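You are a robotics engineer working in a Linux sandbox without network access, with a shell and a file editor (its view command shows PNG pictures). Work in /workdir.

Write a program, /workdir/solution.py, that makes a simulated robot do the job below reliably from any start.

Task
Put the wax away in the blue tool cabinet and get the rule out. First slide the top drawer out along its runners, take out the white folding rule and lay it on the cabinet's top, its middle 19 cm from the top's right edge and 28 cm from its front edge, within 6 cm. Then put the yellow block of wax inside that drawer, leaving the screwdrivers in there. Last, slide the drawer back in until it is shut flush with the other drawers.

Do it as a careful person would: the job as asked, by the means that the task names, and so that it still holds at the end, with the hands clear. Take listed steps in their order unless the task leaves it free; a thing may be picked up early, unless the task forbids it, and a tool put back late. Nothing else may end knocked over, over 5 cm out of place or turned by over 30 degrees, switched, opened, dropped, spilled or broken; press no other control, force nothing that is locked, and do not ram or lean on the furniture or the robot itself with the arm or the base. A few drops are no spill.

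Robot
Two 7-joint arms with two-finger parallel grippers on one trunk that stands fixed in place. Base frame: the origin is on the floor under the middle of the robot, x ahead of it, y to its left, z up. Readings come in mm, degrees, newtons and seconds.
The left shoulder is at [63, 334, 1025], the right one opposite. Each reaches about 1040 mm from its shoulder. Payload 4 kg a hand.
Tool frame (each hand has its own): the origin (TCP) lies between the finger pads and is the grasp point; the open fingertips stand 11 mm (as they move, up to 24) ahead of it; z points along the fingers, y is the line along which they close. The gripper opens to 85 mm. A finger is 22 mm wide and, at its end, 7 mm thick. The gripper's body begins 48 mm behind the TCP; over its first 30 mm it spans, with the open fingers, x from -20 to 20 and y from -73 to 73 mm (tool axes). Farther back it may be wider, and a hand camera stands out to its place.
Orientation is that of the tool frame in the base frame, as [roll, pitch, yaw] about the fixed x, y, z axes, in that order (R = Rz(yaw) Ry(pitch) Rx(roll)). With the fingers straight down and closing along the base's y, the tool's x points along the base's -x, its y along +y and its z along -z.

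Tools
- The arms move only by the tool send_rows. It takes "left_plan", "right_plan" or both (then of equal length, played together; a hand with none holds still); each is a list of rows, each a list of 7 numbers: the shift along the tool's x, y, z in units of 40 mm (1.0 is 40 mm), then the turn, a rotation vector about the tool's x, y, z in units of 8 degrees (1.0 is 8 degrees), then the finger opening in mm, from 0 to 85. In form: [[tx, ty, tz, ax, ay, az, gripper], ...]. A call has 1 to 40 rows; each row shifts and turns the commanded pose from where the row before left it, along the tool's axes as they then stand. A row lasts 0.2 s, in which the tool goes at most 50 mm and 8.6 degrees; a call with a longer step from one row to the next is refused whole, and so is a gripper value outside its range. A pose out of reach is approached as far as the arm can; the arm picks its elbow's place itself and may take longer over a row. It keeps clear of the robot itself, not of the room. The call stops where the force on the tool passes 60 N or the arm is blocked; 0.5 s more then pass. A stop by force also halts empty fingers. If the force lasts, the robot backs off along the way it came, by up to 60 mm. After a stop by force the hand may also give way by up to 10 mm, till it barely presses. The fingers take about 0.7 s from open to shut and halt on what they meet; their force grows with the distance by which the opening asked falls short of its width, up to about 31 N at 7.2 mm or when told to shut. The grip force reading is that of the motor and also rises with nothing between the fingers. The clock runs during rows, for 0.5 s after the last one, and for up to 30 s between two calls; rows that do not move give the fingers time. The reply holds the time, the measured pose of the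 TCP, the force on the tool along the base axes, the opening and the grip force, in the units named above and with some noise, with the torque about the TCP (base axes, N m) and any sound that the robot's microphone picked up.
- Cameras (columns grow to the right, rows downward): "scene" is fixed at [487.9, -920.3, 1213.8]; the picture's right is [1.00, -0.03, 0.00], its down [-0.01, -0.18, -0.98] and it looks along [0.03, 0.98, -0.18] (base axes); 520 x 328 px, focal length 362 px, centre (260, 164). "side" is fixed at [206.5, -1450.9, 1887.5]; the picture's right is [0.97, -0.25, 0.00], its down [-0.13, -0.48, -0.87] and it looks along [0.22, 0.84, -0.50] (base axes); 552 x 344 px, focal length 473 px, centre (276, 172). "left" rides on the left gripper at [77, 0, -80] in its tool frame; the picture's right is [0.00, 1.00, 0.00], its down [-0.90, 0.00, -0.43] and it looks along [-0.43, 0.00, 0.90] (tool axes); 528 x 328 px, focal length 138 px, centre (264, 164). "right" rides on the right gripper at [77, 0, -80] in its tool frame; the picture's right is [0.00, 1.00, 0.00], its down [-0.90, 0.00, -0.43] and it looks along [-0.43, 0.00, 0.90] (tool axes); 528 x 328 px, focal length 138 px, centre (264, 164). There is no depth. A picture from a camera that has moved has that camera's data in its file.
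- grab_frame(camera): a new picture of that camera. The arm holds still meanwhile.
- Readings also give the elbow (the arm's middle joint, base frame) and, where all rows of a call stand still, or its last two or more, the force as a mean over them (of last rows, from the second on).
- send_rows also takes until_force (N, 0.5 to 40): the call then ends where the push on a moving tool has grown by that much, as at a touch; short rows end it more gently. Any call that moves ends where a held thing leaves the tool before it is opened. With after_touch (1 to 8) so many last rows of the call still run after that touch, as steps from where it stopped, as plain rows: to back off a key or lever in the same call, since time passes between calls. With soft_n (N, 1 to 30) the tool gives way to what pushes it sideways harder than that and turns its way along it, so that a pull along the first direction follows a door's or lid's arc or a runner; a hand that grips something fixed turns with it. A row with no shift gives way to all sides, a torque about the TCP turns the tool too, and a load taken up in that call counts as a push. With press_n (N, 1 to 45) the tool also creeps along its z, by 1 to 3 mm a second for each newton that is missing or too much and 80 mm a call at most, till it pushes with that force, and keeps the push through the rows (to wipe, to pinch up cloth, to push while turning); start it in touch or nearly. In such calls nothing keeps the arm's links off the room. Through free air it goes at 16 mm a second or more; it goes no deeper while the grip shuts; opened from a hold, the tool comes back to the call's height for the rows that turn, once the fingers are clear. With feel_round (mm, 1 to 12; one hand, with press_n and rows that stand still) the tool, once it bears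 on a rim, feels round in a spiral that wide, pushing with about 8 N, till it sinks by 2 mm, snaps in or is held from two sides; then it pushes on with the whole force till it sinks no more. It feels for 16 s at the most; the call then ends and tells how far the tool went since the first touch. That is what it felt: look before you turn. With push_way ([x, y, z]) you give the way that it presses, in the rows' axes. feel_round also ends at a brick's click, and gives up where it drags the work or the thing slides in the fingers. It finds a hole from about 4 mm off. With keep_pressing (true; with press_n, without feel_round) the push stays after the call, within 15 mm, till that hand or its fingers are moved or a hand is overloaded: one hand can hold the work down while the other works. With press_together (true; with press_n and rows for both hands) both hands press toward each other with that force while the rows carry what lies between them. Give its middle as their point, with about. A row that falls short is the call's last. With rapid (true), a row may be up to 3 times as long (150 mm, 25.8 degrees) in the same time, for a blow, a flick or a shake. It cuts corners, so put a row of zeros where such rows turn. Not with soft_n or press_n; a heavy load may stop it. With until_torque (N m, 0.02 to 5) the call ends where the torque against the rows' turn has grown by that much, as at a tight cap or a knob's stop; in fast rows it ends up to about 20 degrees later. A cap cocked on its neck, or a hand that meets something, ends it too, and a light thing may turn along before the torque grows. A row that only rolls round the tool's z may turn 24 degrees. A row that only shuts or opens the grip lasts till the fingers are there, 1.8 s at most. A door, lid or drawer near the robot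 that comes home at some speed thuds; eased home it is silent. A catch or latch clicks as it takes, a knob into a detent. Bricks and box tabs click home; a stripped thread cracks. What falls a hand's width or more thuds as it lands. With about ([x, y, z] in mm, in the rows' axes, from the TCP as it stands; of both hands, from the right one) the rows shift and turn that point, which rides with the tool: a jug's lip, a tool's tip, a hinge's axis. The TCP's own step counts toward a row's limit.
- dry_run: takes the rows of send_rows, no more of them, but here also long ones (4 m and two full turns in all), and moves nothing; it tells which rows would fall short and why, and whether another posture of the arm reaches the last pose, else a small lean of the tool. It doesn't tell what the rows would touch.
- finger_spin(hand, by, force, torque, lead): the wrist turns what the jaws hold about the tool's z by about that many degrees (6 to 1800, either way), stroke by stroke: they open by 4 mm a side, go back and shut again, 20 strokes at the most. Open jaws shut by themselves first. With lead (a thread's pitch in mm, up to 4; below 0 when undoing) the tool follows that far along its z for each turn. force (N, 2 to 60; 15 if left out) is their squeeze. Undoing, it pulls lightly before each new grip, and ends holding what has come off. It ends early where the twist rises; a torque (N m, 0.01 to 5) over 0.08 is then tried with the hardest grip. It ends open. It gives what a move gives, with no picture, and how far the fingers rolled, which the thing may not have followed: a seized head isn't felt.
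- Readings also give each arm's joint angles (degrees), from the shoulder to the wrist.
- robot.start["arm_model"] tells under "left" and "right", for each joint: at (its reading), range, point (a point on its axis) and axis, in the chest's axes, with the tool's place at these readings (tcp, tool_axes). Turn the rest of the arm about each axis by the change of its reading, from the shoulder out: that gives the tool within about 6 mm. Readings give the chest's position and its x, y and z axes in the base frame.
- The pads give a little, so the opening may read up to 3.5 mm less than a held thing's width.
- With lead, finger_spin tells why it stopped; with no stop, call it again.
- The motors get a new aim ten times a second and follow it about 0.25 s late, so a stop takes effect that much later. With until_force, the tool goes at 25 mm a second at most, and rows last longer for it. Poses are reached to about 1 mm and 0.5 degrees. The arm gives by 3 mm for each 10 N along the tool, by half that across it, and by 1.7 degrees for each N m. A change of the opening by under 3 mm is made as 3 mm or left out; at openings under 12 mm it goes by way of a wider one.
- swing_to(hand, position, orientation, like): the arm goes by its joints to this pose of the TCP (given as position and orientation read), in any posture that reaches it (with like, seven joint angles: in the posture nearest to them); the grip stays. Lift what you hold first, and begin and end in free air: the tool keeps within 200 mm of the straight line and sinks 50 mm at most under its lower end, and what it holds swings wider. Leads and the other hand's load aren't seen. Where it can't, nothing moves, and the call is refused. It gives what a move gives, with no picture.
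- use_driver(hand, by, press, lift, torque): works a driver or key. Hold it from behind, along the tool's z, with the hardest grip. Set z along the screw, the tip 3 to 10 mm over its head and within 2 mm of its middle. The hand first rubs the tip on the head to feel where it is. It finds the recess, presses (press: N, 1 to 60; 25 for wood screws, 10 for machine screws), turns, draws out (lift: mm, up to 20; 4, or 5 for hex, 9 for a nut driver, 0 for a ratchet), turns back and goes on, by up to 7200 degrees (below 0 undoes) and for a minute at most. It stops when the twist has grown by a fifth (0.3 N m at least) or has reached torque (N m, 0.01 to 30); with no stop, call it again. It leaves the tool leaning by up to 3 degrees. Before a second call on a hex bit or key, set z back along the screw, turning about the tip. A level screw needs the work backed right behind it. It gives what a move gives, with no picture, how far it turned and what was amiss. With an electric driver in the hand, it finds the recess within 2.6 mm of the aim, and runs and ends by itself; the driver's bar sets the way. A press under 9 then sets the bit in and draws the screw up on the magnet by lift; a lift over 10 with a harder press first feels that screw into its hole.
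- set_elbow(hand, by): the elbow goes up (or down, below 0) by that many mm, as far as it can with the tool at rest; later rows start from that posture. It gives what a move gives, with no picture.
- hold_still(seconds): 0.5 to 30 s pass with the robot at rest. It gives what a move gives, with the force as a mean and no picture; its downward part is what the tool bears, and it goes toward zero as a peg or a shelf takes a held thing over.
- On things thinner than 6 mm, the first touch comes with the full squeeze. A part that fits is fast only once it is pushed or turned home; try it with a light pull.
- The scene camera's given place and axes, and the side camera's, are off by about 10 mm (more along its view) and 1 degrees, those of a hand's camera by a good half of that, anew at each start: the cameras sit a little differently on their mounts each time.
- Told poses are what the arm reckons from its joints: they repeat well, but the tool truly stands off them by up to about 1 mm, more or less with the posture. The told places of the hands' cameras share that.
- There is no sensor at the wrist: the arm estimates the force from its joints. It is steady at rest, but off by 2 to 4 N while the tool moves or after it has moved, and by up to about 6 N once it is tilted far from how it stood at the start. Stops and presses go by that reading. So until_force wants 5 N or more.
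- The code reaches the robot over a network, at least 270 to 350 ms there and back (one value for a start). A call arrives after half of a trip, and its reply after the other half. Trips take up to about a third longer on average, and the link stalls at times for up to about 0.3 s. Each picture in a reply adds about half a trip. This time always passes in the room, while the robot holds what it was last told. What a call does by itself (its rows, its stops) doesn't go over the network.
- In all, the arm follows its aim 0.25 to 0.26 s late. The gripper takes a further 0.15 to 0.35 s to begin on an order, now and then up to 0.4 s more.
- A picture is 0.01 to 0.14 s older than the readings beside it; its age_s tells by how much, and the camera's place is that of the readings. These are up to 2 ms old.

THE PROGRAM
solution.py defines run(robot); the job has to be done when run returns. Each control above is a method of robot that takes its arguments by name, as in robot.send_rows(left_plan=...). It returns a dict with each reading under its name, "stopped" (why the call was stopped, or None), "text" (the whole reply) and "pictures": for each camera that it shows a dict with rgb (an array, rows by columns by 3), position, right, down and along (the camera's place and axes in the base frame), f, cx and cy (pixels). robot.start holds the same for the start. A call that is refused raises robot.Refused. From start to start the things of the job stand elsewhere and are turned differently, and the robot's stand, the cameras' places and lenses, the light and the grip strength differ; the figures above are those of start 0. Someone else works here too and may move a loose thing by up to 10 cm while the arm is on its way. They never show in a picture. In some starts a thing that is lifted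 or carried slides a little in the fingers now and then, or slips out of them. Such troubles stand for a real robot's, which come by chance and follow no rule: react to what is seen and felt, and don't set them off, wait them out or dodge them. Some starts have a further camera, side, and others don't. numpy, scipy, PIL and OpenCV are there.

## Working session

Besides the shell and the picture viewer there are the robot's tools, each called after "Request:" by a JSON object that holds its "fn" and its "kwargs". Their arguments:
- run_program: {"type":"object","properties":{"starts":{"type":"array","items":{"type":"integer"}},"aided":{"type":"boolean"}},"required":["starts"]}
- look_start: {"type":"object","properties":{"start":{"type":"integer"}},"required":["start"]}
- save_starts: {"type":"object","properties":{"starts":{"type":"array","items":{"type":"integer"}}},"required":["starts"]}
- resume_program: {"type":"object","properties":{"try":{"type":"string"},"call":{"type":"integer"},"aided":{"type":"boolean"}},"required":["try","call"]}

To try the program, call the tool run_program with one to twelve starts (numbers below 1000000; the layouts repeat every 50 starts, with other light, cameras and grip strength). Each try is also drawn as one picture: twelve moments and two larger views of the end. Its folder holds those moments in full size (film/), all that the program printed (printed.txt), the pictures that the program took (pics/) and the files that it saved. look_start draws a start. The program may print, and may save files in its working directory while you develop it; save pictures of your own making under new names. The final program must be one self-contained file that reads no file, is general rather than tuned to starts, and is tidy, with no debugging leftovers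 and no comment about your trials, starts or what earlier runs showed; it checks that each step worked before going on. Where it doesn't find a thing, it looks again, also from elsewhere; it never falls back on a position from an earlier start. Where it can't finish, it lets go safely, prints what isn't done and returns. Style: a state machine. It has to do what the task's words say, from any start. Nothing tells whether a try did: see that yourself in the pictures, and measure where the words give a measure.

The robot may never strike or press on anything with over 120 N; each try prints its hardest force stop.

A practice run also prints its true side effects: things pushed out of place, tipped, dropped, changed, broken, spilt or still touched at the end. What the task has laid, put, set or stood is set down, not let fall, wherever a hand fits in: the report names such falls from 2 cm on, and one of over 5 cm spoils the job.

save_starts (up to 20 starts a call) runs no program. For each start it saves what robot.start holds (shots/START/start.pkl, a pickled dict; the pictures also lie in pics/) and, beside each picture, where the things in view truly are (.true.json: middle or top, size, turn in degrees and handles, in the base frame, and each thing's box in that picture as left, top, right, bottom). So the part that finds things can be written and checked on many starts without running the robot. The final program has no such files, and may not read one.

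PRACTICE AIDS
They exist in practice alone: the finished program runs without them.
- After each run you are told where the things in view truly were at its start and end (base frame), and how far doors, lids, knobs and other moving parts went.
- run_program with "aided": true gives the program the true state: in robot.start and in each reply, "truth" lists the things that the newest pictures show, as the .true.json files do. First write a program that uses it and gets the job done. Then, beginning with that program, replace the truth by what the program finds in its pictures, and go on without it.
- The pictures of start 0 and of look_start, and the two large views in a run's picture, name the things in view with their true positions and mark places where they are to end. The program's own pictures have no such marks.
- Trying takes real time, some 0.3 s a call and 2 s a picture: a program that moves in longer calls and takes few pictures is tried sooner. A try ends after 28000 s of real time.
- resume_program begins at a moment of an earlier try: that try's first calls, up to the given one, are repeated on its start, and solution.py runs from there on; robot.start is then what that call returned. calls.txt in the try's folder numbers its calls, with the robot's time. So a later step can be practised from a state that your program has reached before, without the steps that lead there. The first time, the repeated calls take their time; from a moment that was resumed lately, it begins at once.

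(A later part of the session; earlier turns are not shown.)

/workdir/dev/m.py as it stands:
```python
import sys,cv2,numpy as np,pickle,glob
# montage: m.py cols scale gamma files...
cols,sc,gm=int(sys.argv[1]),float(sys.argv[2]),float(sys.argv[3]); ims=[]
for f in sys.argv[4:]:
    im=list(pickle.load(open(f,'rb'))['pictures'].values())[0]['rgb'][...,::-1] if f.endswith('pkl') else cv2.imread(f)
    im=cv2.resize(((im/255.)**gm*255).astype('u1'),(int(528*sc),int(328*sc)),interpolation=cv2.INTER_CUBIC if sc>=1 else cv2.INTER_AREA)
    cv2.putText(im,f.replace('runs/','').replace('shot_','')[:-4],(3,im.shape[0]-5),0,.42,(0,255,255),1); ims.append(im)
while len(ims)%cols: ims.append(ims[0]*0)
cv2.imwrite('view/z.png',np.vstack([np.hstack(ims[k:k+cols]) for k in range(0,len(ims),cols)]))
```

View /workdir/view/z.png

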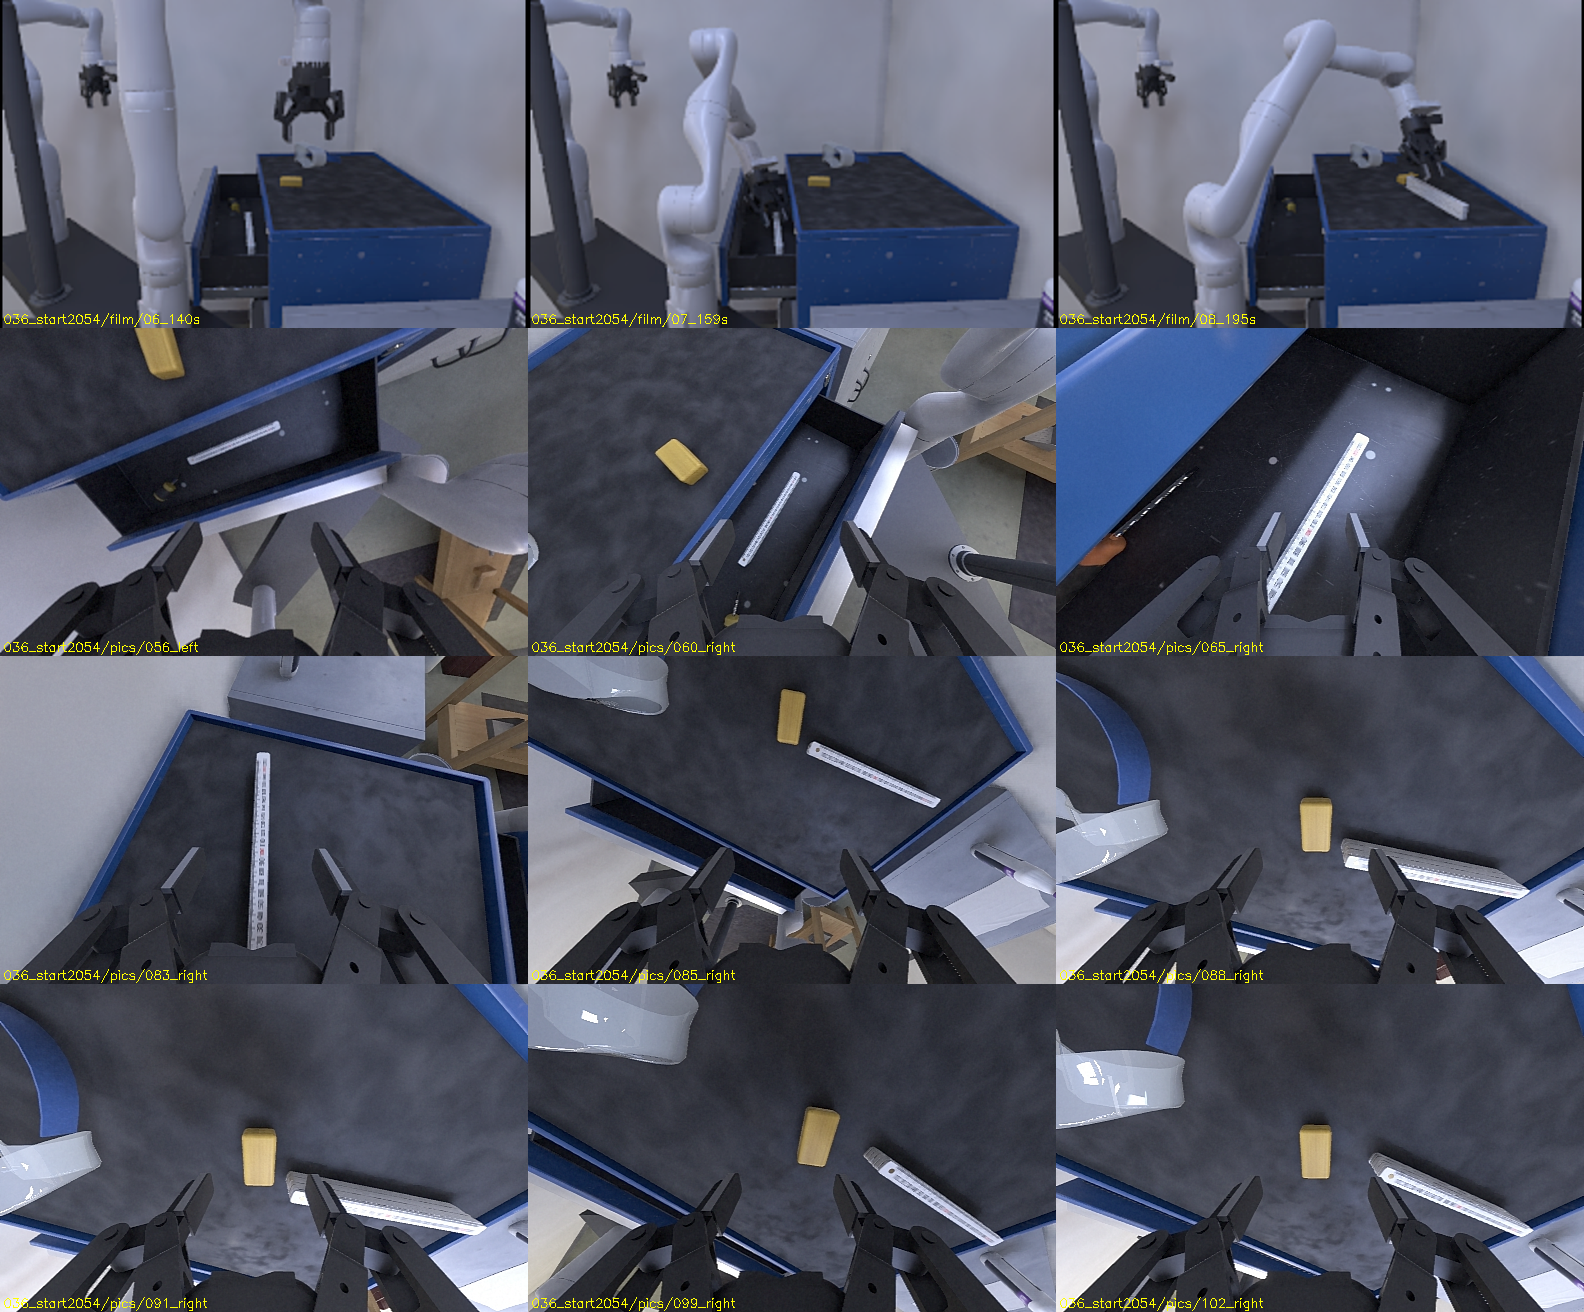

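```bash
cd /workdir
cat > solution.py <<'E'
def run(robot):
    s = robot.start
    print({k: s[k] for k in s if k.startswith("right_") and "joint" not in k})
    for c in ("scene", "side", "right"):
        robot.grab_frame(camera=c)
E
sed -n 780,1130p final_v3.py
```

```text
    """Whether the colour is strong in the blob and, unlike a glare's, falls off at its edge."""
    around = cv2.dilate(np.uint8(blob), np.ones((9, 9), np.uint8)) > blob
    return np.percentile(colour[blob], 75) > max(faintest, 1.45 * np.percentile(colour[around], 30))


def blobs(view, colour, faintest, floor):
    """Patches of that colour that stand out on the floor, each with its width and length there."""
    pixels = np.moveaxis(np.indices(colour.shape)[::-1], 0, -1)
    spots = view.on_level(pixels, floor.z + 20)
    beyond = floor.area.distance(spots)
    near = beyond < OVERHANG + 15
    near[near] = view.sees(spots[near])
    shades = np.sort(colour[near & (beyond < 0)])
    if len(shades) < 200 or shades[-30] < faintest:
        return
    peak = shades[-30]
    glare = cv2.morphologyEx(np.where(near, colour, peak), cv2.MORPH_OPEN, np.ones((35, 35), np.uint8))
    for ground, level in [*itertools.product([np.median(shades)], (0.2, 0.35, 0.55, 0.8)),
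                          *itertools.product([glare], (0.35, 0.6))]:
        mask = np.uint8(near & (colour > ground + np.maximum(level * (peak - ground), 15)))
        _, labels, stats, _ = cv2.connectedComponentsWithStats(
            cv2.morphologyEx(mask, cv2.MORPH_CLOSE, np.ones((3, 3), np.uint8)))
        for label in 1 + np.flatnonzero(stats[1:, cv2.CC_STAT_AREA] >= 30):
            blob = labels == label
            if beyond[blob].max() < OVERHANG and is_distinct(blob, colour, faintest):
                blob = ndimage.binary_fill_holes(blob)
                yield blob, *sorted(cv2.minAreaRect(np.float32(spots[blob][:, :2]))[1])


def find_thing(view, kind, floors, last_seen):
    """The thing of that kind that the view shows on one of the floors, or None.

    Where the thing was last seen a fair match will do; elsewhere it takes a good one.
    """
    def score(thing):
        familiar = last_seen is not None and np.linalg.norm(thing.middle - last_seen.middle) < 30
        return thing.match + 0.08 * familiar

    def credible(thing):
        return (score(thing) > 0.73 and view.slant(thing.middle) < 2.3
                and thing.floor.area.distance(thing.middle) < RIM_WIDTH + 5)

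    colour = cv2.GaussianBlur(kind.colour(view), (0, 0), 0.6)
    found = []
    for floor in floors:
        for blob, width, length in blobs(view, colour, kind.faintest, floor):
            for rank, size in enumerate(kind.sizes):
                if 0.45 * size[0] < length < size[0] + 90 and width < size[1] + 70:
                    for lit in (size[2], 2) if kind.shaded_sides else (size[2],):
                        found.append(fit_thing(view, blob, size, floor, lit))
                        found[-1].match -= 0.1 * rank
    found = [thing for thing in found if credible(thing)]
    # What juts out over the top's edge would also pass for a thing in the drawer behind it.
    in_front = [thing for thing in found if not any(
        other.floor.z > thing.floor.z and other.hides(view.eye, thing.middle) for other in found)]
    return max(in_front, key=score, default=None)


# ---------------------------------------------------------------------------- planning

class Cabinet:
    """Where the cabinet stands, how far its top drawer is out, and what is in the way."""

    def __init__(self, frame):
        self.frame = frame
        self.mat = Mat(frame)
        self.things = {}
        self.last_fall = self.mat.area.middle
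        self.cramped = False
        self.set_opening(0.0)

    def set_opening(self, opening):
        self.opening = opening
        self.tray = Tray(self.frame, opening)
        drawer = self.frame @ shift(-opening)
        half, top = TOP_WIDTH / 2, (TOP_UNDERSIDE_Z, RIM_Z)
        inner, outer = TRAY_WIDTH / 2, PANEL_WIDTH / 2
        walls = [Box.spanning((PANEL_BACK_X, x), ys, (0, TRAY_TOP_Z), drawer) for x, ys in (
            (TRAY_FRONT_X, (-inner, inner)),
            (TRAY_BACK_X, (-outer, -inner)), (TRAY_BACK_X, (inner, outer)))]
        rims = [Box.spanning(xs, ys, top, self.frame) for xs, ys in (
            ((0, RIM_WIDTH), (-half, half)), ((TOP_DEPTH - RIM_WIDTH, TOP_DEPTH), (-half, half)),
            ((0, TOP_DEPTH), (-half, RIM_WIDTH - half)), ((0, TOP_DEPTH), (half - RIM_WIDTH, half)))]
        # The lid ends below the mat, so that fingertips may come down to it.
        lid = Box.spanning((0, TOP_DEPTH), (-half, half), (top[0], MAT_Z - AMPLE_ROOM), self.frame)
        self.parts = self.drawer_front(opening) + walls + rims + [lid]

    def follow_hand(self, pose, shut_pose):
        """Take the opening from a hand that leads the drawer."""
        self.set_opening(max(0.0, (shut_pose - pose)[:3, 3] @ self.frame[:3, 0]))

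    def drawer_front(self, opening):
        """The rail and the panel at that opening."""
        drawer = self.frame @ shift(-opening)
        return [Box.spanning(xs, (-width / 2, width / 2), (0, PANEL_TOP_Z), drawer)
                for xs, width in (((RAIL_FRONT_X, PANEL_FRONT_X), RAIL_LENGTH),
                                  ((PANEL_FRONT_X, PANEL_BACK_X), PANEL_WIDTH))]

    def widest_opening(self, shoulders):
        """How far the drawer is to come out: short of the arms' bases, and fully only if need be."""
        bases = np.array(shoulders) * (1, 1, 0) + RAIL_Z * Z
        wanted = FULL_TRAVEL if self.cramped else DRAWN_OUT
        for opening in np.arange(wanted):
            rail, panel = self.drawer_front(opening + 1)
            if rail.distance(bases).min() < ARM_RADIUS or panel.distance(bases).min() < ARM_FOOT_RADIUS:
                return opening
        return wanted

    def slide(self, inward, leftward=0.0):
        """A shift along the cabinet's axes."""
        return shift(*self.frame[:3, :2] @ (inward, leftward))

    def local(self, points):
        return apply(inverse(self.frame), points)

    def way_up(self, pose, outline):
        """Poses from this one up to above the rim.

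        Out of the drawer, the way keeps the outline away from the panel and from the top's edge.
        """
        x, _, z = self.local(apply(pose, outline)).T
        in_drawer = z.min() < MAT_Z - 20 and self.local(pose[:3, 3])[0] > PANEL_BACK_X - self.opening
        way, inward = [pose], 0.0
        for lift in np.arange(WAY_STEP, max(HOVER_Z - z.min(), LAST_STRETCH) + WAY_STEP, WAY_STEP):
            low = max(face - self.opening - x[z + lift < top + WAY_STEP].min(initial=1e3)
                      for face, top in ((PANEL_BACK_X, PANEL_TOP_Z), (TRAY_FRONT_X, TRAY_TOP_Z)))
            high = -x[(z + lift > TOP_UNDERSIDE_Z - WAY_STEP)
                      & (z + lift < RIM_Z + WAY_STEP)].max(initial=-1e3)
            if in_drawer:
                room = min((high - low) / 2, AMPLE_ROOM)
                inward = min(max(inward, low + room), high - room)
            way.append(shift(z=lift) @ self.slide(inward) @ pose)
        return way

    def observe(self, view, kinds):
        """Note what the view shows, and return the things of these kinds that are in it."""
        for part in self.parts:
            # Only a part's top counts as a screen, so that a thing at its foot is seen whole.
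            depth = min(part.size[2], 40)
            view.screens.append(Box(part.pose @ shift(z=(part.size[2] - depth) / 2),
                                    np.array([*part.size[:2] + 8, depth + 4])))
        floors = [floor for floor in (self.mat, self.tray) if view.eye[2] > floor.z + 60]
        found = {}
        for kind in kinds:
            known = self.things.get(kind)
            if thing := find_thing(view, kind, floors, known):
                found[kind] = known if known and known.outweighs(thing) else thing
            elif known and still_shows(view, kind, known):
                found[kind] = known
        self.things.update(found)
        for floor in floors:
            floor.update(view, self.things.values())
        return found

    def in_place(self, kind):
        thing = self.things[kind]
        if kind is WAX:
            return thing.floor.z == TRAY_Z
        miss = np.linalg.norm(self.local(thing.middle)[:2] - RULE_GOAL)
        return thing.floor.z == MAT_Z and miss < GOAL_TOLERANCE

    def drag_to_the_open(self, thing):
        """A short shift that brings the thing nearer to where a hand has the most room."""
        x = TOP_DEPTH / 2 if thing.floor.z == MAT_Z else (TRAY_FRONT_X - self.opening) / 2
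        way = ((x, 0) - self.local(thing.middle)[:2]) * (1, 0.4)
        return self.slide(*way * min(1.0, DRAG_LENGTH / np.linalg.norm(way)))

    def places(self, kind, thing):
        """Costs and poses for setting the thing down where it belongs, well clear of others.

        A thing that has fallen there is set down away from where it landed. Wax that has tumbled
        is set on an edge, from which it rolls back onto its broad face.
        """
        size = thing.size
        if kind is RULE:
            floor = self.mat
            spots = [(np.hypot(*offset) / 2, RULE_GOAL + offset)
                     for offset in ((0, 0), (-22, 0), (22, 0), (0, -22), (0, 22))]
        else:
            floor, middle = self.tray, (TRAY_FRONT_X - self.opening) / 2
            spots = [(abs(x) / 10 + abs(y + 100) / 40, (middle + x, y))
                     for x in (0, 12, 24, 36) for y in (-190, -100, -10)]
        others = [floor] + [thing for other, thing in self.things.items() if other is not kind]
        footprint = Box(np.eye(4), size * (1, 1, 0.01)).surface(20)
        roll_costs = {0: 0}
        if kind is WAX and size[2] > size[1]:
            back = np.copysign(RIGHTING_ROLL, (thing.middle - self.last_fall) @ thing.pose[:3, 1])
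            roll_costs = {back: 0, -back: 60, 0: 200}
        places = []
        for (cost, spot), yaw, roll in itertools.product(spots, range(0, 360, 15), roll_costs):
            height = apply(turn(X, roll), CUBE * size)[:, 2].max()
            pose = self.frame @ shift(*spot, floor.z + height) @ turn(Z, yaw) @ turn(X, roll)
            room = clearance(apply(pose, footprint), others)
            crowding = max(0, 130 - room) / 6 + 3 * max(0, 30 - room)
            nearness = 2 * max(0, 80 - gap(pose, thing.pose)[0])
            places.append((cost + roll_costs[roll] + crowding + nearness, pose))
        return places


@dataclass
class Grip:
    """A way to hold a thing: the tool's pose relative to it, as it is taken and once it is held.

    With a width of 0 the shut fingers only bear on the thing.
    """
    cost: float
    taken: np.ndarray
    held: np.ndarray
    width: int
    opening: int

    def outline(self, size):
        """Points on the hand and on the held thing, in the tool frame."""
        if not self.width:
            return hand_outline(self.opening)
        return np.vstack([hand_outline(self.opening), Box(inverse(self.held), size).surface()])


@functools.lru_cache(maxsize=None)
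def grips(size):
    """Every way to take a box of this size off a floor.

    In a narrow place the hand may come tilted or skewed; the box squares up with it as it shuts.
    """
    thing, found = Box(np.eye(4), np.array(size)), []
    stances = [(WIDE_MARGIN, 0, 0), *itertools.product([NARROW_MARGIN], SIDE_TILTS, SKEWS)]
    for yaw, lean, offset, lift, (margin, tilt, skew) in itertools.product(
            (0, 90, 180, 270), range(-40, 41, 10), (0, -25, 25, -50, 50), (0, 8), stances):
        length, width = size[:2] if yaw % 180 == 0 else size[1::-1]
        span = round((width + FINGER_WIDTH * abs(np.sin(np.radians(skew)))) / np.cos(np.radians(skew)))
        if span > WIDE_OPEN - NARROW_MARGIN or abs(offset) > length / 4:
            continue
        opening = min(span + margin, WIDE_OPEN)
        attitude, stance = turn(Y, lean) @ FINGERS_DOWN @ shift(z=-12), turn(Z, skew) @ turn(X, tilt)
        tips = [CUBE * (FINGER_WIDTH, apart + rim, 0) + fingertip_reach(apart) * Z
                for apart, rim in ((width, 0), (opening, 16))]
        shut_tips, open_tips = apply(stance @ attitude, tips)[..., 2]
        height = 4 + lift - min(shut_tips.min(), open_tips.min())
        depth = size[2] - height - max(shut_tips[side * CUBE[:, 1] > 0].min() for side in (-1, 1))
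        pads = turn(Z, yaw) @ shift(offset, 0, height - size[2] / 2)
        outline = hand_outline(opening)
        body = apply(pads @ attitude, outline[outline[:, 2] < PALM_Z])
        if depth > 8 and thing.distance(body).min() > 10 and body[:, 2].min() > 32 - size[2] / 2:
            cost = (max(-lean / 10, lean / 2) + 1.5 * abs(tilt) + abs(skew) + abs(offset) / 2 + 4 * lift
                    + (span + WIDE_MARGIN - opening) / 2)
            found.append(Grip(cost, pads @ stance @ attitude, pads @ attitude, width, opening))
    return found


def touches(size):
    """Every way to set the shut fingers on top of a box of this size."""
    found = []
    for yaw, lean, tilt, offset in itertools.product(
            (0, 90, 180, 270), range(-45, 46, 15), range(-50, 51, 10), (0, -0.25, 0.25)):
        attitude = turn(Z, yaw) @ turn(X, tilt) @ turn(Y, lean) @ FINGERS_DOWN
        points = apply(attitude, hand_outline(0))
        lowest = points[points[:, 2] < points[:, 2].min() + 2.5].mean(axis=0)
        pose = shift(*(offset * size[0], 0, size[2] / 2) - lowest) @ attitude
        found.append(Grip((abs(lean) + abs(tilt)) / 2 + 60 * abs(offset), pose, pose, 0, 0))
    return found


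@dataclass
class Reach:
    """An arm's way to a thing or a place: poses from the work up to free air."""
    cost: float
    planner: object
    grip: Grip
    way: list

    @property
    def ends(self):
        return [self.way[-1], self.way[0]]


class Planner:
    """Lays out one arm's moves about the cabinet while the other arm is parked."""

    def __init__(self, cabinet, arm, other_arm):
        self.cabinet, self.arm, self.other_arm = cabinet, arm, other_arm
        self.other_bulk = other_arm.model.parked_bulk()

    def crowding(self, points, handled=None):
        """A cost that grows as the points near anything but the handled thing."""
        cabinet = self.cabinet
        solid = clearance(points, cabinet.parts + self.other_bulk)
        loose = clearance(points, [cabinet.mat, cabinet.tray]
                          + [thing for kind, thing in cabinet.things.items() if kind is not handled])
        if solid < LEAST_ROOM:
            return BLOCKED
        return 30 * max(0, AMPLE_ROOM - solid) / (solid + 2) + 2 * max(0, AMPLE_ROOM - loose)

    def reach(self, cost, grip, pose, kind, size):
        """Work out how the hand gets to this pose and away; None if it can't."""
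        model = self.arm.model
        hand = hand_outline(grip.opening)
        heights = apply(pose, hand)[:, 2]
        if heights[hand[:, 2] < PALM_Z].min() < heights.min() + 20:
            return None
        crowding = self.crowding(apply(pose, hand), kind)
        if crowding < BLOCKED:
            cost += model.strain(model.posture(pose))
        if cost + crowding >= BLOCKED:
            return None
        outline = grip.outline(size)
        way = self.cabinet.way_up(pose, outline)
        cost += model.strain(model.posture(way[-1]))
        if cost < BLOCKED:
            # The thing itself may begin or end its way right beside a wall or the rim.
            slim = grip.outline(size - 12)
            passage = self.crowding(np.vstack([apply(way[1], hand_outline(grip.opening))]
                                              + [apply(each, slim) for each in way[3::2]]), kind)
            cost += max(passage, crowding) + crowding / 4
        return Reach(cost, self, grip, way) if cost < BLOCKED else None

    def lift_needed(self, points):
        """The least lift that gives the points the most room."""
        best_cost, best = np.inf, 0
        for lift in range(0, HIGHEST_LIFT + 1, 15):
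            cost = self.crowding(points + lift * Z)
            if cost < best_cost:
                best_cost, best = cost, lift
            if cost == 0:
                break
        return best

    def route(self, pose, joints, waypoints, outline, step=40.0):
        """The cost of a path over the clutter to the first waypoint, and that path.

        The path is None if the arm can't follow it and go on through the further waypoints.
        """
        model = self.arm.model
        arc = model.arc(pose, joints, waypoints[0], step)
        onward = through(waypoints[0], waypoints[1:], 50)
        needs = np.array([self.lift_needed(apply(each, outline)) for each in arc])
        along = step * np.arange(len(arc))
        ramps = np.minimum(along + step, along[::-1])
        for ceiling, slope in itertools.product(range(needs.max(), -1, -15), (0.4, 1)):
            humps = needs.clip(0, ceiling) - slope * np.abs(along[:, None] - along)
            path = [shift(z=lift) @ each for lift, each in zip(humps.max(axis=1).clip(0, ramps), arc)]
            if model.follow(joints, path + onward) is not None:
                costs = [self.crowding(apply(each, outline)) for each in path]
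                if max(costs) < BLOCKED:
                    return max(costs) - costs[-1], path
        return BLOCKED, None

    def plan_placing(self, pose, joints, grip, kind, size, places):
        """The easiest reach for setting the held thing down, and the path to it; or None."""
        model = self.arm.model
        roll = model.to_polar(pose)[5]
        grip = replace(grip, opening=grip.width + RELEASE_MARGIN)
```

Request:
{"fn": "resume_program", "kwargs": {"try": "036_start2054", "call": 50}}

```text
start 2054: the program ran to its end; ended at 177 s after 3 calls; force stops 0; side effects: folding rule is still touched; picture: runs/037_start2054/film.png
truly, at the start (base frame, mm): top tool cabinet drawer middle [537.0, -324.0, 841.0], slid to 0.0 (shut 0.0, open 375.0); tool cabinet top top [614.0, -402.0, 960.0], turned -135.0 degrees; beeswax block middle [497.0, -313.0, 971.0], turned 124.0 degrees; safety goggles middle [761.0, -228.0, 997.0], turned -120.0 degrees
truly, at the end (base frame, mm): top tool cabinet drawer middle [422.0, -209.0, 841.0], slid to 162.7 (shut 0.0, open 375.0); folding rule middle [374.0, -203.0, 999.0], turned -104.0 degrees; tool cabinet top top [614.0, -402.0, 960.0], turned -135.0 degrees; beeswax block middle [497.0, -313.0, 971.0], turned 124.0 degrees; stubby screwdriver middle [529.0, -49.0, 815.0], turned -110.0 degrees; safety goggles middle [761.0, -228.0, 997.0], turned -120.0 degrees; second tool cabinet drawer middle [537.0, -324.0, 694.0], slid to 0.0 (shut 0.0, open 375.0)
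truly, parts that move: top tool cabinet drawer slides from 0 (shut) to 375 (open) mm: 0 at the start, 0 to 162.7 on the way, 162.7 at the end; second tool cabinet drawer slides from 0 (shut) to 375 (open) mm: 0 at the start, 0 to 0 on the way, 0 at the end; third tool cabinet drawer slides from 0 (shut) to 375 (open) mm: 0 at the start, 0 to 0 on the way, 0 at the end
{'right_position': [377.9, -186.3, 1039.6], 'right_orientation': [-179.7, -39.7, -104.1], 'right_ft_force': [0.3, -1.3, -1.1], 'right_torque': [0.15, -0.26, -0.07], 'right_width': 16.7, 'right_grip_force': 26.2, 'right_elbow': [208.9, -192.1, 1392.9]}
```

Request:
{"fn": "resume_program", "kwargs": {"try": "036_start2054", "call": 51}}

```text
start 2054: the program ran to its end; ended at 182 s after 3 calls; force stops 0; side effects: folding rule is still touched; picture: runs/038_start2054/film.png
truly, at the start (base frame, mm): top tool cabinet drawer middle [537.0, -324.0, 841.0], slid to 0.0 (shut 0.0, open 375.0); tool cabinet top top [614.0, -402.0, 960.0], turned -135.0 degrees; beeswax block middle [497.0, -313.0, 971.0], turned 124.0 degrees; safety goggles middle [761.0, -228.0, 997.0], turned -120.0 degrees
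truly, at the end (base frame, mm): top tool cabinet drawer middle [422.0, -209.0, 841.0], slid to 162.6 (shut 0.0, open 375.0); folding rule middle [541.0, -550.0, 1023.0], turned -120.0 degrees; tool cabinet top top [614.0, -402.0, 960.0], turned -135.0 degrees; beeswax block middle [497.0, -313.0, 971.0], turned 124.0 degrees; safety goggles middle [761.0, -228.0, 997.0], turned -120.0 degrees; second tool cabinet drawer middle [537.0, -324.0, 694.0], slid to 0.0 (shut 0.0, open 375.0)
truly, parts that move: top tool cabinet drawer slides from 0 (shut) to 375 (open) mm: 0 at the start, 0 to 162.6 on the way, 162.6 at the end; second tool cabinet drawer slides from 0 (shut) to 375 (open) mm: 0 at the start, 0 to 0 on the way, 0 at the end
{'right_position': [548.6, -536.1, 1036.0], 'right_orientation': [179.9, -40.0, -119.3], 'right_ft_force': [1.5, -0.6, -1.1], 'right_torque': [0.03, 0.04, -0.29], 'right_width': 16.7, 'right_grip_force': 26.2, 'right_elbow': [341.9, -318.1, 1336.9]}
```

```bash
cd /workdir && cp final_v3.py solution.py; ls -d runs/03[7-9]*; ls runs/037*/pics runs/038*/pics
```

```text
runs/037_start2054
runs/038_start2054
runs/037_start2054/pics:
071_scene.json
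071_scene.png
072_side.json
072_side.png
073_right.json
073_right.png

runs/038_start2054/pics:
073_scene.json
073_scene.png
074_side.json
074_side.png
075_right.json
075_right.png
```

```bash
cd /workdir && python dev/m.py 3 1 0.8 runs/037*/pics/*.png runs/038*/pics/*.png
cat > dev/probe_look.py <<'E'
def run(robot):
    s = robot.start
    print({k: s[k] for k in s if k.startswith("right_") and "joint" not in k}, s.get("stopped"))
    for c in ("scene", "side", "right"):
        robot.grab_frame(camera=c)
E
cp dev/probe_look.py solution.py
```

```text
(no output)
```

View /workdir/view/z.png

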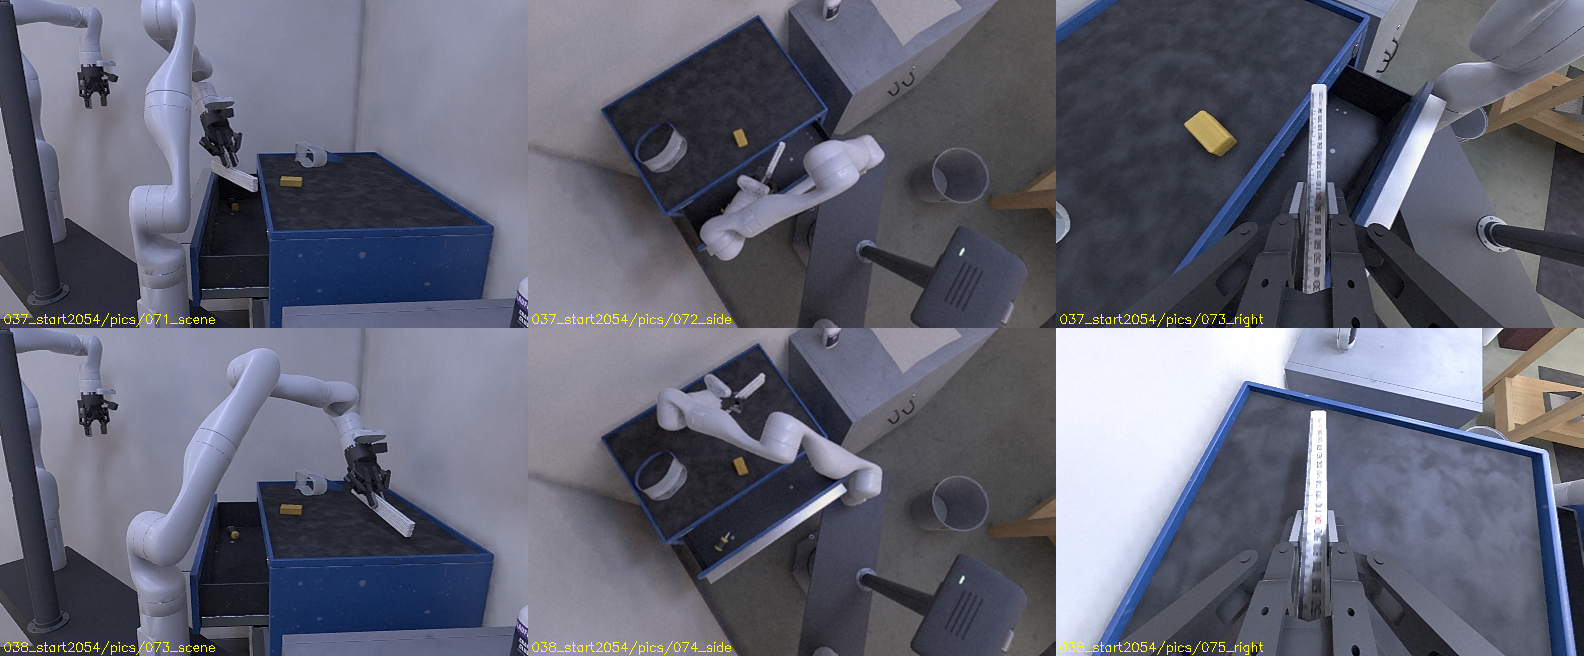

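Request:
{"fn": "resume_program", "kwargs": {"try": "036_start2054", "call": 53}}

```text
start 2054: the program ran to its end; ended at 187 s after 3 calls; force stops 0; side effects: folding rule is still touched; picture: runs/039_start2054/film.png
truly, at the start (base frame, mm): top tool cabinet drawer middle [537.0, -324.0, 841.0], slid to 0.0 (shut 0.0, open 375.0); tool cabinet top top [614.0, -402.0, 960.0], turned -135.0 degrees; beeswax block middle [497.0, -313.0, 971.0], turned 124.0 degrees; safety goggles middle [761.0, -228.0, 997.0], turned -120.0 degrees
truly, at the end (base frame, mm): top tool cabinet drawer middle [422.0, -209.0, 841.0], slid to 162.6 (shut 0.0, open 375.0); folding rule middle [540.0, -551.0, 977.0], turned -120.0 degrees; tool cabinet top top [614.0, -402.0, 960.0], turned -135.0 degrees; beeswax block middle [497.0, -313.0, 971.0], turned 124.0 degrees; second tool cabinet drawer middle [537.0, -324.0, 694.0], slid to 0.0 (shut 0.0, open 375.0); safety goggles middle [761.0, -228.0, 997.0], turned -120.0 degrees
truly, parts that move: top tool cabinet drawer slides from 0 (shut) to 375 (open) mm: 0 at the start, 0 to 162.6 on the way, 162.6 at the end; second tool cabinet drawer slides from 0 (shut) to 375 (open) mm: 0 at the start, 0 to 0 on the way, 0 at the end
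{'right_position': [548.1, -535.9, 994.8], 'right_orientation': [-179.9, -40.8, -120.1], 'right_ft_force': [0.7, -2.0, 2.1], 'right_torque': [-0.1, -0.03, -0.15], 'right_width': 16.7, 'right_grip_force': 26.2, 'right_elbow': [352.9, -317.1, 1325.9]} stopped in row 14 (right hand): the force on the tool changed by as much as was asked; the commanded pose now lies on the row's line, as far along as the tool got
```

Request:
{"fn": "resume_program", "kwargs": {"try": "036_start2054", "call": 60}}

```text
start 2054: the program ran to its end; ended at 199 s after 3 calls; force stops 0; side effects: none; picture: runs/040_start2054/film.png
truly, at the start (base frame, mm): top tool cabinet drawer middle [537.0, -324.0, 841.0], slid to 0.0 (shut 0.0, open 375.0); tool cabinet top top [614.0, -402.0, 960.0], turned -135.0 degrees; beeswax block middle [497.0, -313.0, 971.0], turned 124.0 degrees; safety goggles middle [761.0, -228.0, 997.0], turned -120.0 degrees
truly, at the end (base frame, mm): top tool cabinet drawer middle [422.0, -209.0, 841.0], slid to 162.6 (shut 0.0, open 375.0); folding rule middle [539.0, -553.0, 977.0], turned -120.0 degrees; tool cabinet top top [614.0, -402.0, 960.0], turned -135.0 degrees; beeswax block middle [497.0, -313.0, 971.0], turned 124.0 degrees; safety goggles middle [761.0, -228.0, 997.0], turned -120.0 degrees; second tool cabinet drawer middle [537.0, -324.0, 694.0], slid to 0.0 (shut 0.0, open 375.0)
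truly, parts that move: top tool cabinet drawer slides from 0 (shut) to 375 (open) mm: 0 at the start, 0 to 162.6 on the way, 162.6 at the end; second tool cabinet drawer slides from 0 (shut) to 375 (open) mm: 0 at the start, 0 to 0 on the way, 0 at the end
{'right_position': [547.6, -536.6, 1019.3], 'right_orientation': [-180.0, -39.9, -120.1], 'right_ft_force': [0.7, -1.1, 0.3], 'right_torque': [0.04, -0.05, -0.1], 'right_width': 30.4, 'right_grip_force': 0.1, 'right_elbow': [345.9, -318.1, 1332.9]} None
```

```bash
cd /workdir && cp final_v3.py solution.py
```

```text
(no output)
```

```bash
cd /workdir && grep -l "bears too soon" runs/0*/printed.txt | wc -l; grep -h "bears too soon" runs/0*/printed.txt | sort | uniq -c; grep -c "rule bears too soon" runs/0*/printed.txt | grep -v ":0"; cat dev/trace.py; f=$(grep -l "rule bears too soon" runs/0[23][0-4]*/printed.txt | tail -1); grep -n -B8 -A10 "rule bears too soon" $f | cut -c1-200
```

```text
6
      5 SET_DOWN: the rule bears too soon
      1 SET_DOWN: the wax bears too soon
runs/021_start5/printed.txt:1
runs/022_start101/printed.txt:1
runs/033_start143/printed.txt:1
runs/035_start1039/printed.txt:1
runs/036_start2054/printed.txt:1


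import pickle, sys
np.set_printoptions(suppress=True, linewidth=200, precision=1)
TRUTH = {}
def trace(arm, reply):
    h = arm.hand
    for t in reply.get('truth', []): TRUTH[t['name']] = t
    f = sys._getframe(2); names = []
    while f and len(names) < 5:
        names.append(f.f_code.co_name); f = f.f_back
    extra = [l[:200] for l in reply['text'].split('\n') if not l.startswith(('left_', 'right_', 'chest', 'time', 'left joints', 'right joints', 'stops so far'))]
    r = lambda k: ','.join(str(round(x)) for x in reply[h + k])
    print('   ', reply['time_s'], h[0], '<'.join([n for n in names if n not in ('send', 'run')][:2]), r('_position'), 'o', r('_orientation'), 'F', r('_ft_force'), 'w', reply[h + '_width'], 'q', r('_joint angles'), *extra)
SHOTS = [0]
def keep(reply, tag, **more):
    SHOTS[0] += 1
    for t in reply.get('truth', []): TRUTH[t['name']] = t
    f = sys._getframe(1)
    while f and type(f.f_locals.get('self')).__name__ != 'Job': f = f.f_back
    cab = f.f_locals['self'].cabinet if f else None
    if cab: more.update(frame=cab.frame, opening=cab.opening)
    pickle.dump(dict(reply, TRUTH=TRUTH, **more), open(f'shot_{SHOTS[0]:02d}_{tag}.pkl', 'wb'))
def desc(r):
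    if r is None: return 'NONE'
    p = r.planner.arm.model.to_polar(r.way[0]); c = r.planner.cabinet
    return f"{r.planner.arm.hand[0]} c{r.cost:.0f}/g{r.grip.cost:.0f} o{r.grip.opening} r{p[1]:.0f} l({p[3]:.0f},{p[4]:.0f}) roll{p[5]:.0f} aside{c.local(r.way[-1][:3,3])[0]-c.local(r.way[0][:3,3])[0]:.0f}"
def report(job, found=None):
    cab = job.cabinet
    if found is None:
        t = TRUTH.get('tool cabinet top')
        print('  FRAME', apply(cab.frame, (230, 0, 0))[:2], round(heading(cab.frame[:3, 0]), 2), 'true', t and (t['top'], t['yaw'] + 90))
        found = cab.things
    txt = f'  SEEN #{SHOTS[0]}'
    for k, t in found.items():
        txt += f" {k.name} {cab.local(t.middle).round()} yaw {heading(t.pose[:3,0]) % 180:.0f} m{t.match:.2f} {'' if tuple(t.size) == k.sizes[0] else t.size}"
        tt = TRUTH.get('folding rule' if k is RULE else 'beeswax block')
        if tt: txt += f" err {(t.middle - tt['centre']).round()} {(heading(t.pose[:3,0]) - tt['yaw'] + 90) % 180 - 90:.0f}"
    print(txt, 'clutter', cab.mat.taken.sum(), cab.tray.taken.sum())

_look = Job.look
def _traced_look(self, *a):
    found = _look(self, *a); report(self, found); return found
Job.look = _traced_look
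55-    132.8 r ease<pick_up 305,85,829 o -180,-30,115 F 0,0,0 w 60.8 q 34,37,-11,112,-47,31,114
56-    134.9 r grip<pick_up 305,86,830 o 180,-30,115 F 0,0,2 w 16.8 q 34,37,-11,112,-47,31,114
57-    144.1 r ease<pick_up 305,85,1040 o -180,-30,116 F 1,-1,-3 w 16.8 q 39,17,-4,95,-31,62,87
58-STATE SET_DOWN
59-  PLAN r c1/g3 o30 r775 l(10,-28) roll20 aside0
60-    149.3 r set_down 765,-7,1039 o -180,-30,45 F 0,-1,-3 w 16.8 q 26,49,21,41,-33,66,36
61-    150.9 r ease<set_down 764,-5,1026 o -180,-30,45 F 1,-1,-1 w 16.8 q 27,50,21,42,-32,66,36
62-    153.6 r touch_down<set_down 765,-6,1015 o 180,-30,45 F 1,-1,0 w 16.8 q 26,49,20,45,-33,62,37 stopped in row 9 (right hand): the force on the tool changed by as much as was asked; the commanded 
63:SET_DOWN: the rule bears too soon
64-STATE RECOVER
65-    154.9 r pause<recover 765,-6,1015 o 180,-30,45 F 1,-1,0 w 16.8 q 26,49,20,45,-33,62,37
66-    157.2 r ease<clear_hand 764,-6,1051 o 180,-30,45 F 1,-1,-3 w 16.8 q 26,49,20,38,-32,68,34
67-STATE SET_DOWN
68-  PLAN r c0/g3 o30 r775 l(10,-28) roll20 aside0
69-    158.4 r set_down 765,-6,1039 o -180,-30,45 F 0,0,-2 w 16.8 q 26,49,20,41,-32,66,35
70-    160.0 r ease<set_down 764,-6,1026 o 180,-30,45 F 0,0,-1 w 16.8 q 26,49,20,42,-32,65,35
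71-    162.6 r touch_down<set_down 765,-5,1015 o 180,-30,45 F 2,-1,0 w 16.8 q 26,50,19,44,-32,63,36 stopped in row 9 (right hand): the force on the tool changed by as much as was asked; the commanded 
72-    164.5 r grip<set_down 765,-6,1015 o 180,-30,45 F 1,-1,0 w 30.4 q 26,50,19,44,-32,63,36
73-    166.3 r ease<set_down 764,-6,1039 o -180,-30,45 F 0,0,-2 w 30.4 q 26,50,19,40,-31,67,34
```

```bash
cd /workdir && sed -n 600,780p final_v3.py
```

```text
        guess = optimize.least_squares(lambda g: np.r_[misses(g, traces) / 1.5, g / spread],
                                       guess, loss="soft_l1", x_scale=spread.clip(0, 5)).x
    return adopt(guess) if np.median(np.abs(misses(guess, traces))) < 2.0 else None


def measure_opening(view, frame, expected):
    """How far the drawer stands out, from the edge between its rail and its panel; or None."""
    xs = np.arange(-400.0, 60.0)
    eye = apply(inverse(frame), view.eye)
    ys = np.clip(eye[1], -150, 150) + np.arange(-120, 121, 8)
    grid = apply(frame, level_grid(xs, ys, PANEL_TOP_Z))
    seen = view.sees(grid)
    blue = np.clip(view.sample(view.blueness, grid) / 0.25, 0, 1)
    profile = np.where(seen.sum(axis=1) > 4, (blue * seen).sum(axis=1) / (seen.sum(axis=1) + 1e-9), 0.5)
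    edges = np.arange(24, len(xs) - 12)
    rise = np.array([profile[k:k + 12].mean() - profile[k - 24:k].mean() for k in edges])
    openings = PANEL_FRONT_X - xs[edges]
    best = np.argmax(rise - np.abs(openings - expected) / 200 - 5 * (rise < 0.6))
    return openings[best] if rise[best] >= 0.6 else None


def whiteness(view):
    return np.minimum(view.red, view.blue)


def yellowness(view):
    return np.maximum(np.minimum(view.red, 1.25 * view.green) - 1.1 * view.blue
                      - 2 * np.maximum(view.red - 1.5 * view.green, 0), 0)


@dataclass(frozen=True)
class Kind:
    """A kind of thing: what makes it stand out, and its length, width and height as it may lie."""
    name: str
    colour: object
    faintest: float
    sizes: tuple
    shaded_sides: bool


RULE = Kind("rule", whiteness, 75, ((235, 17, 34), (235, 34, 17)), shaded_sides=True)
WAX = Kind("wax", yellowness, 35, ((60, 32, 22), (60, 22, 32), (32, 22, 60)), shaded_sides=False)


class Floor:
    """A level place that things lie on, with a map of the clutter on it."""
    CELL, BORDER = 5.0, 30

    def __init__(self, frame, xs, width, z, clutter_height):
        self.area = Box.spanning(xs, (-width / 2, width / 2), (0, 2 * z), frame)
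        self.z, self.clutter_top = z, z + clutter_height
        corner = frame @ shift(xs[0] + 12, 12 - width / 2)
        self.cells = apply(corner, level_grid(
            *[np.arange(0, side - 24, self.CELL) for side in self.area.size[:2]], z))
        self.to_corner = inverse(corner)
        self.taken = np.zeros(self.cells.shape[:2], bool)
        self.slant = np.full(self.taken.shape, np.inf)
        self.free_radius = None

    def stands_out(self, view):
        """Which cells show something else than the bare floor."""
        raise NotImplementedError

    def update(self, view, things):
        """Take over what the view shows well enough; the given things are no clutter."""
        slant = view.slant(self.cells)
        seen, taken = view.sees(self.cells), self.stands_out(view)
        for thing in things:
            seen &= ~Box(thing.pose, thing.size + 30).hides(view.eye, self.cells)
            self.taken &= thing.distance(self.cells) > 20
        better = seen & (slant < np.maximum(self.slant, 0.7))
        self.slant[better] = slant[better]
        self.taken = np.where(better, taken, self.taken & (taken | ~seen | (slant > 1.2)))
        filled = ndimage.binary_fill_holes(
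            ndimage.binary_closing(np.pad(self.taken, self.BORDER), np.ones((15, 15))))
        self.free_radius = None
        if filled.any():
            self.free_radius = self.CELL * (ndimage.distance_transform_edt(~filled)
                                            - ndimage.distance_transform_edt(filled) - 1)

    def distance(self, points):
        """Signed distance of each point from the clutter."""
        if self.free_radius is None:
            return np.full(len(points), np.inf)
        cells = apply(self.to_corner, points)[:, :2] / self.CELL + self.BORDER
        return np.maximum(points[:, 2] - self.clutter_top,
                          ndimage.map_coordinates(self.free_radius, cells.T, order=1, mode="nearest"))


class Mat(Floor):
    def __init__(self, frame):
        super().__init__(frame, (RIM_WIDTH, TOP_DEPTH - RIM_WIDTH), TOP_WIDTH - 2 * RIM_WIDTH,
                         MAT_Z, clutter_height=80)

    def stands_out(self, view):
        shade, blueness = view.sample(view.green, self.cells), view.sample(view.blueness, self.cells)
        seen = view.sees(self.cells)
        ground = ndimage.grey_opening(ndimage.uniform_filter(np.where(seen, shade, 255), 3), 25)
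        ground = np.minimum(ground, 1.5 * np.median(shade[seen])) if seen.any() else ground
        odd = (shade > 1.7 * ground + 12) | (np.abs(blueness) > 0.2)
        return ndimage.binary_opening(odd & seen, np.ones((2, 2)))


class Tray(Floor):
    def __init__(self, frame, opening):
        super().__init__(frame, (TRAY_FRONT_X - opening, TRAY_BACK_X - opening), TRAY_WIDTH,
                         TRAY_Z, clutter_height=36)

    def stands_out(self, view):
        """The tools' handles are as dark as the tray, so their coloured parts stand for them."""
        warm = (view.sample(view.blueness, self.cells) < -0.16) & view.sees(self.cells)
        return ndimage.binary_dilation(ndimage.binary_opening(warm, np.ones((2, 2))))


@dataclass
class Thing(Box):
    """A thing as it was seen: x runs along its length and z up."""
    floor: Floor
    match: float = 0.0
    seen_from: float = np.inf

    def outweighs(self, other):
        """Whether this is a closer sight of the same thing that tells otherwise how it lies."""
        return (self.seen_from < other.seen_from - 20 and not np.array_equal(self.size, other.size)
                and np.linalg.norm(self.middle - other.middle) < 25)


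def silhouette(view, box):
    """The part of the picture in which the box would show, and how much of the box that is."""
    mask = np.zeros(view.red.shape, np.uint8)
    hull = cv2.convexHull(np.float32(view.project(box.corners()).clip(-3e3, 3e3)))
    cv2.fillConvexPoly(mask, np.int32(hull * 16), 1, shift=4)
    mask[rows, columns] = view.sees(view.on_level(np.c_[columns, rows], box.middle[2]))
    return mask > 0, mask.sum() / max(cv2.contourArea(hull), 1.0)


def still_shows(view, kind, thing):
    """Whether the kind's colour still stands out just where the thing's top was seen."""
    colour, top = kind.colour(view), thing.pose @ shift(z=thing.size[2] / 2)
    (inside, share), (wider, _) = [silhouette(view, Box(top, np.r_[thing.size[:2] + border, 1]))
                                   for border in (0, 60)]
    return share > 0.3 and inside.sum() > 200 and np.percentile(colour[inside], 30) > max(
        kind.faintest, 1.5 * np.percentile(colour[wider], 30))


def fit_thing(view, blob, size, floor, lit):
    """Lay a box of this size on the floor so that its top, down by lit, fits the blob's outline."""
    z = floor.z + size[2] - lit / 2
    pixels = np.argwhere(blob)[:, ::-1]
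    spots = view.on_level(pixels, z)[:, :2]
    (x, y), sides, yaw = cv2.minAreaRect(np.float32(spots))
    angles = np.radians(cv2.minAreaRect(np.float32(pixels))[2] + np.add.outer(
        (0, 90, 180, 270), (-30, -15, -5, 0, 5, 15, 30, 45)).ravel())
    ways = np.array([np.cos(angles), np.sin(angles)])
    extent = (pixels @ ways).max(axis=0) + 0.3
    beyond = pixels[(pixels @ ways).argmax(axis=0), None] + 3 * np.array([X, -X, Y, -Y])[:, :2]
    in_the_open = view.sees(view.on_level(beyond, z)).all(axis=1)

    def placed(guess):
        return Box(shift(*guess[:2], z) @ turn(Z, guess[2]), np.array([*size[:2], lit]))

    def misses(guess):
        over = (view.project(placed(guess).corners()) @ ways).max(axis=0) - extent
        return np.where(in_the_open | (over < 0), over, 0.01 * over)

    yaw += 90 * (sides[1] > sides[0])
    fits = [optimize.least_squares(misses, (x, y, first), loss="soft_l1", max_nfev=30)
            for first in ([yaw] if max(sides) > 2 * min(sides) else [yaw, yaw + 60, yaw + 120])]
    box = placed(min(fits, key=lambda fit: fit.cost).x)
    mask, share = silhouette(view, box)
    fringe = np.ones((3, 3), np.uint8)
    astray = ((blob > cv2.dilate(np.uint8(mask), fringe)).sum()
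              + (mask > cv2.dilate(np.uint8(blob), fringe)).sum())
    match = 1 - (1.5 * astray + 0.5 * (mask ^ blob).sum()) / (mask | blob).sum()
    return Thing(box.pose @ shift(z=(lit - size[2]) / 2), np.array(size), floor,
                 match - max(0.0, 0.7 - share), np.linalg.norm(view.eye - box.middle))


def is_distinct(blob, colour, faintest):
    """Whether the colour is strong in the blob and, unlike a glare's, falls off at its edge."""
```

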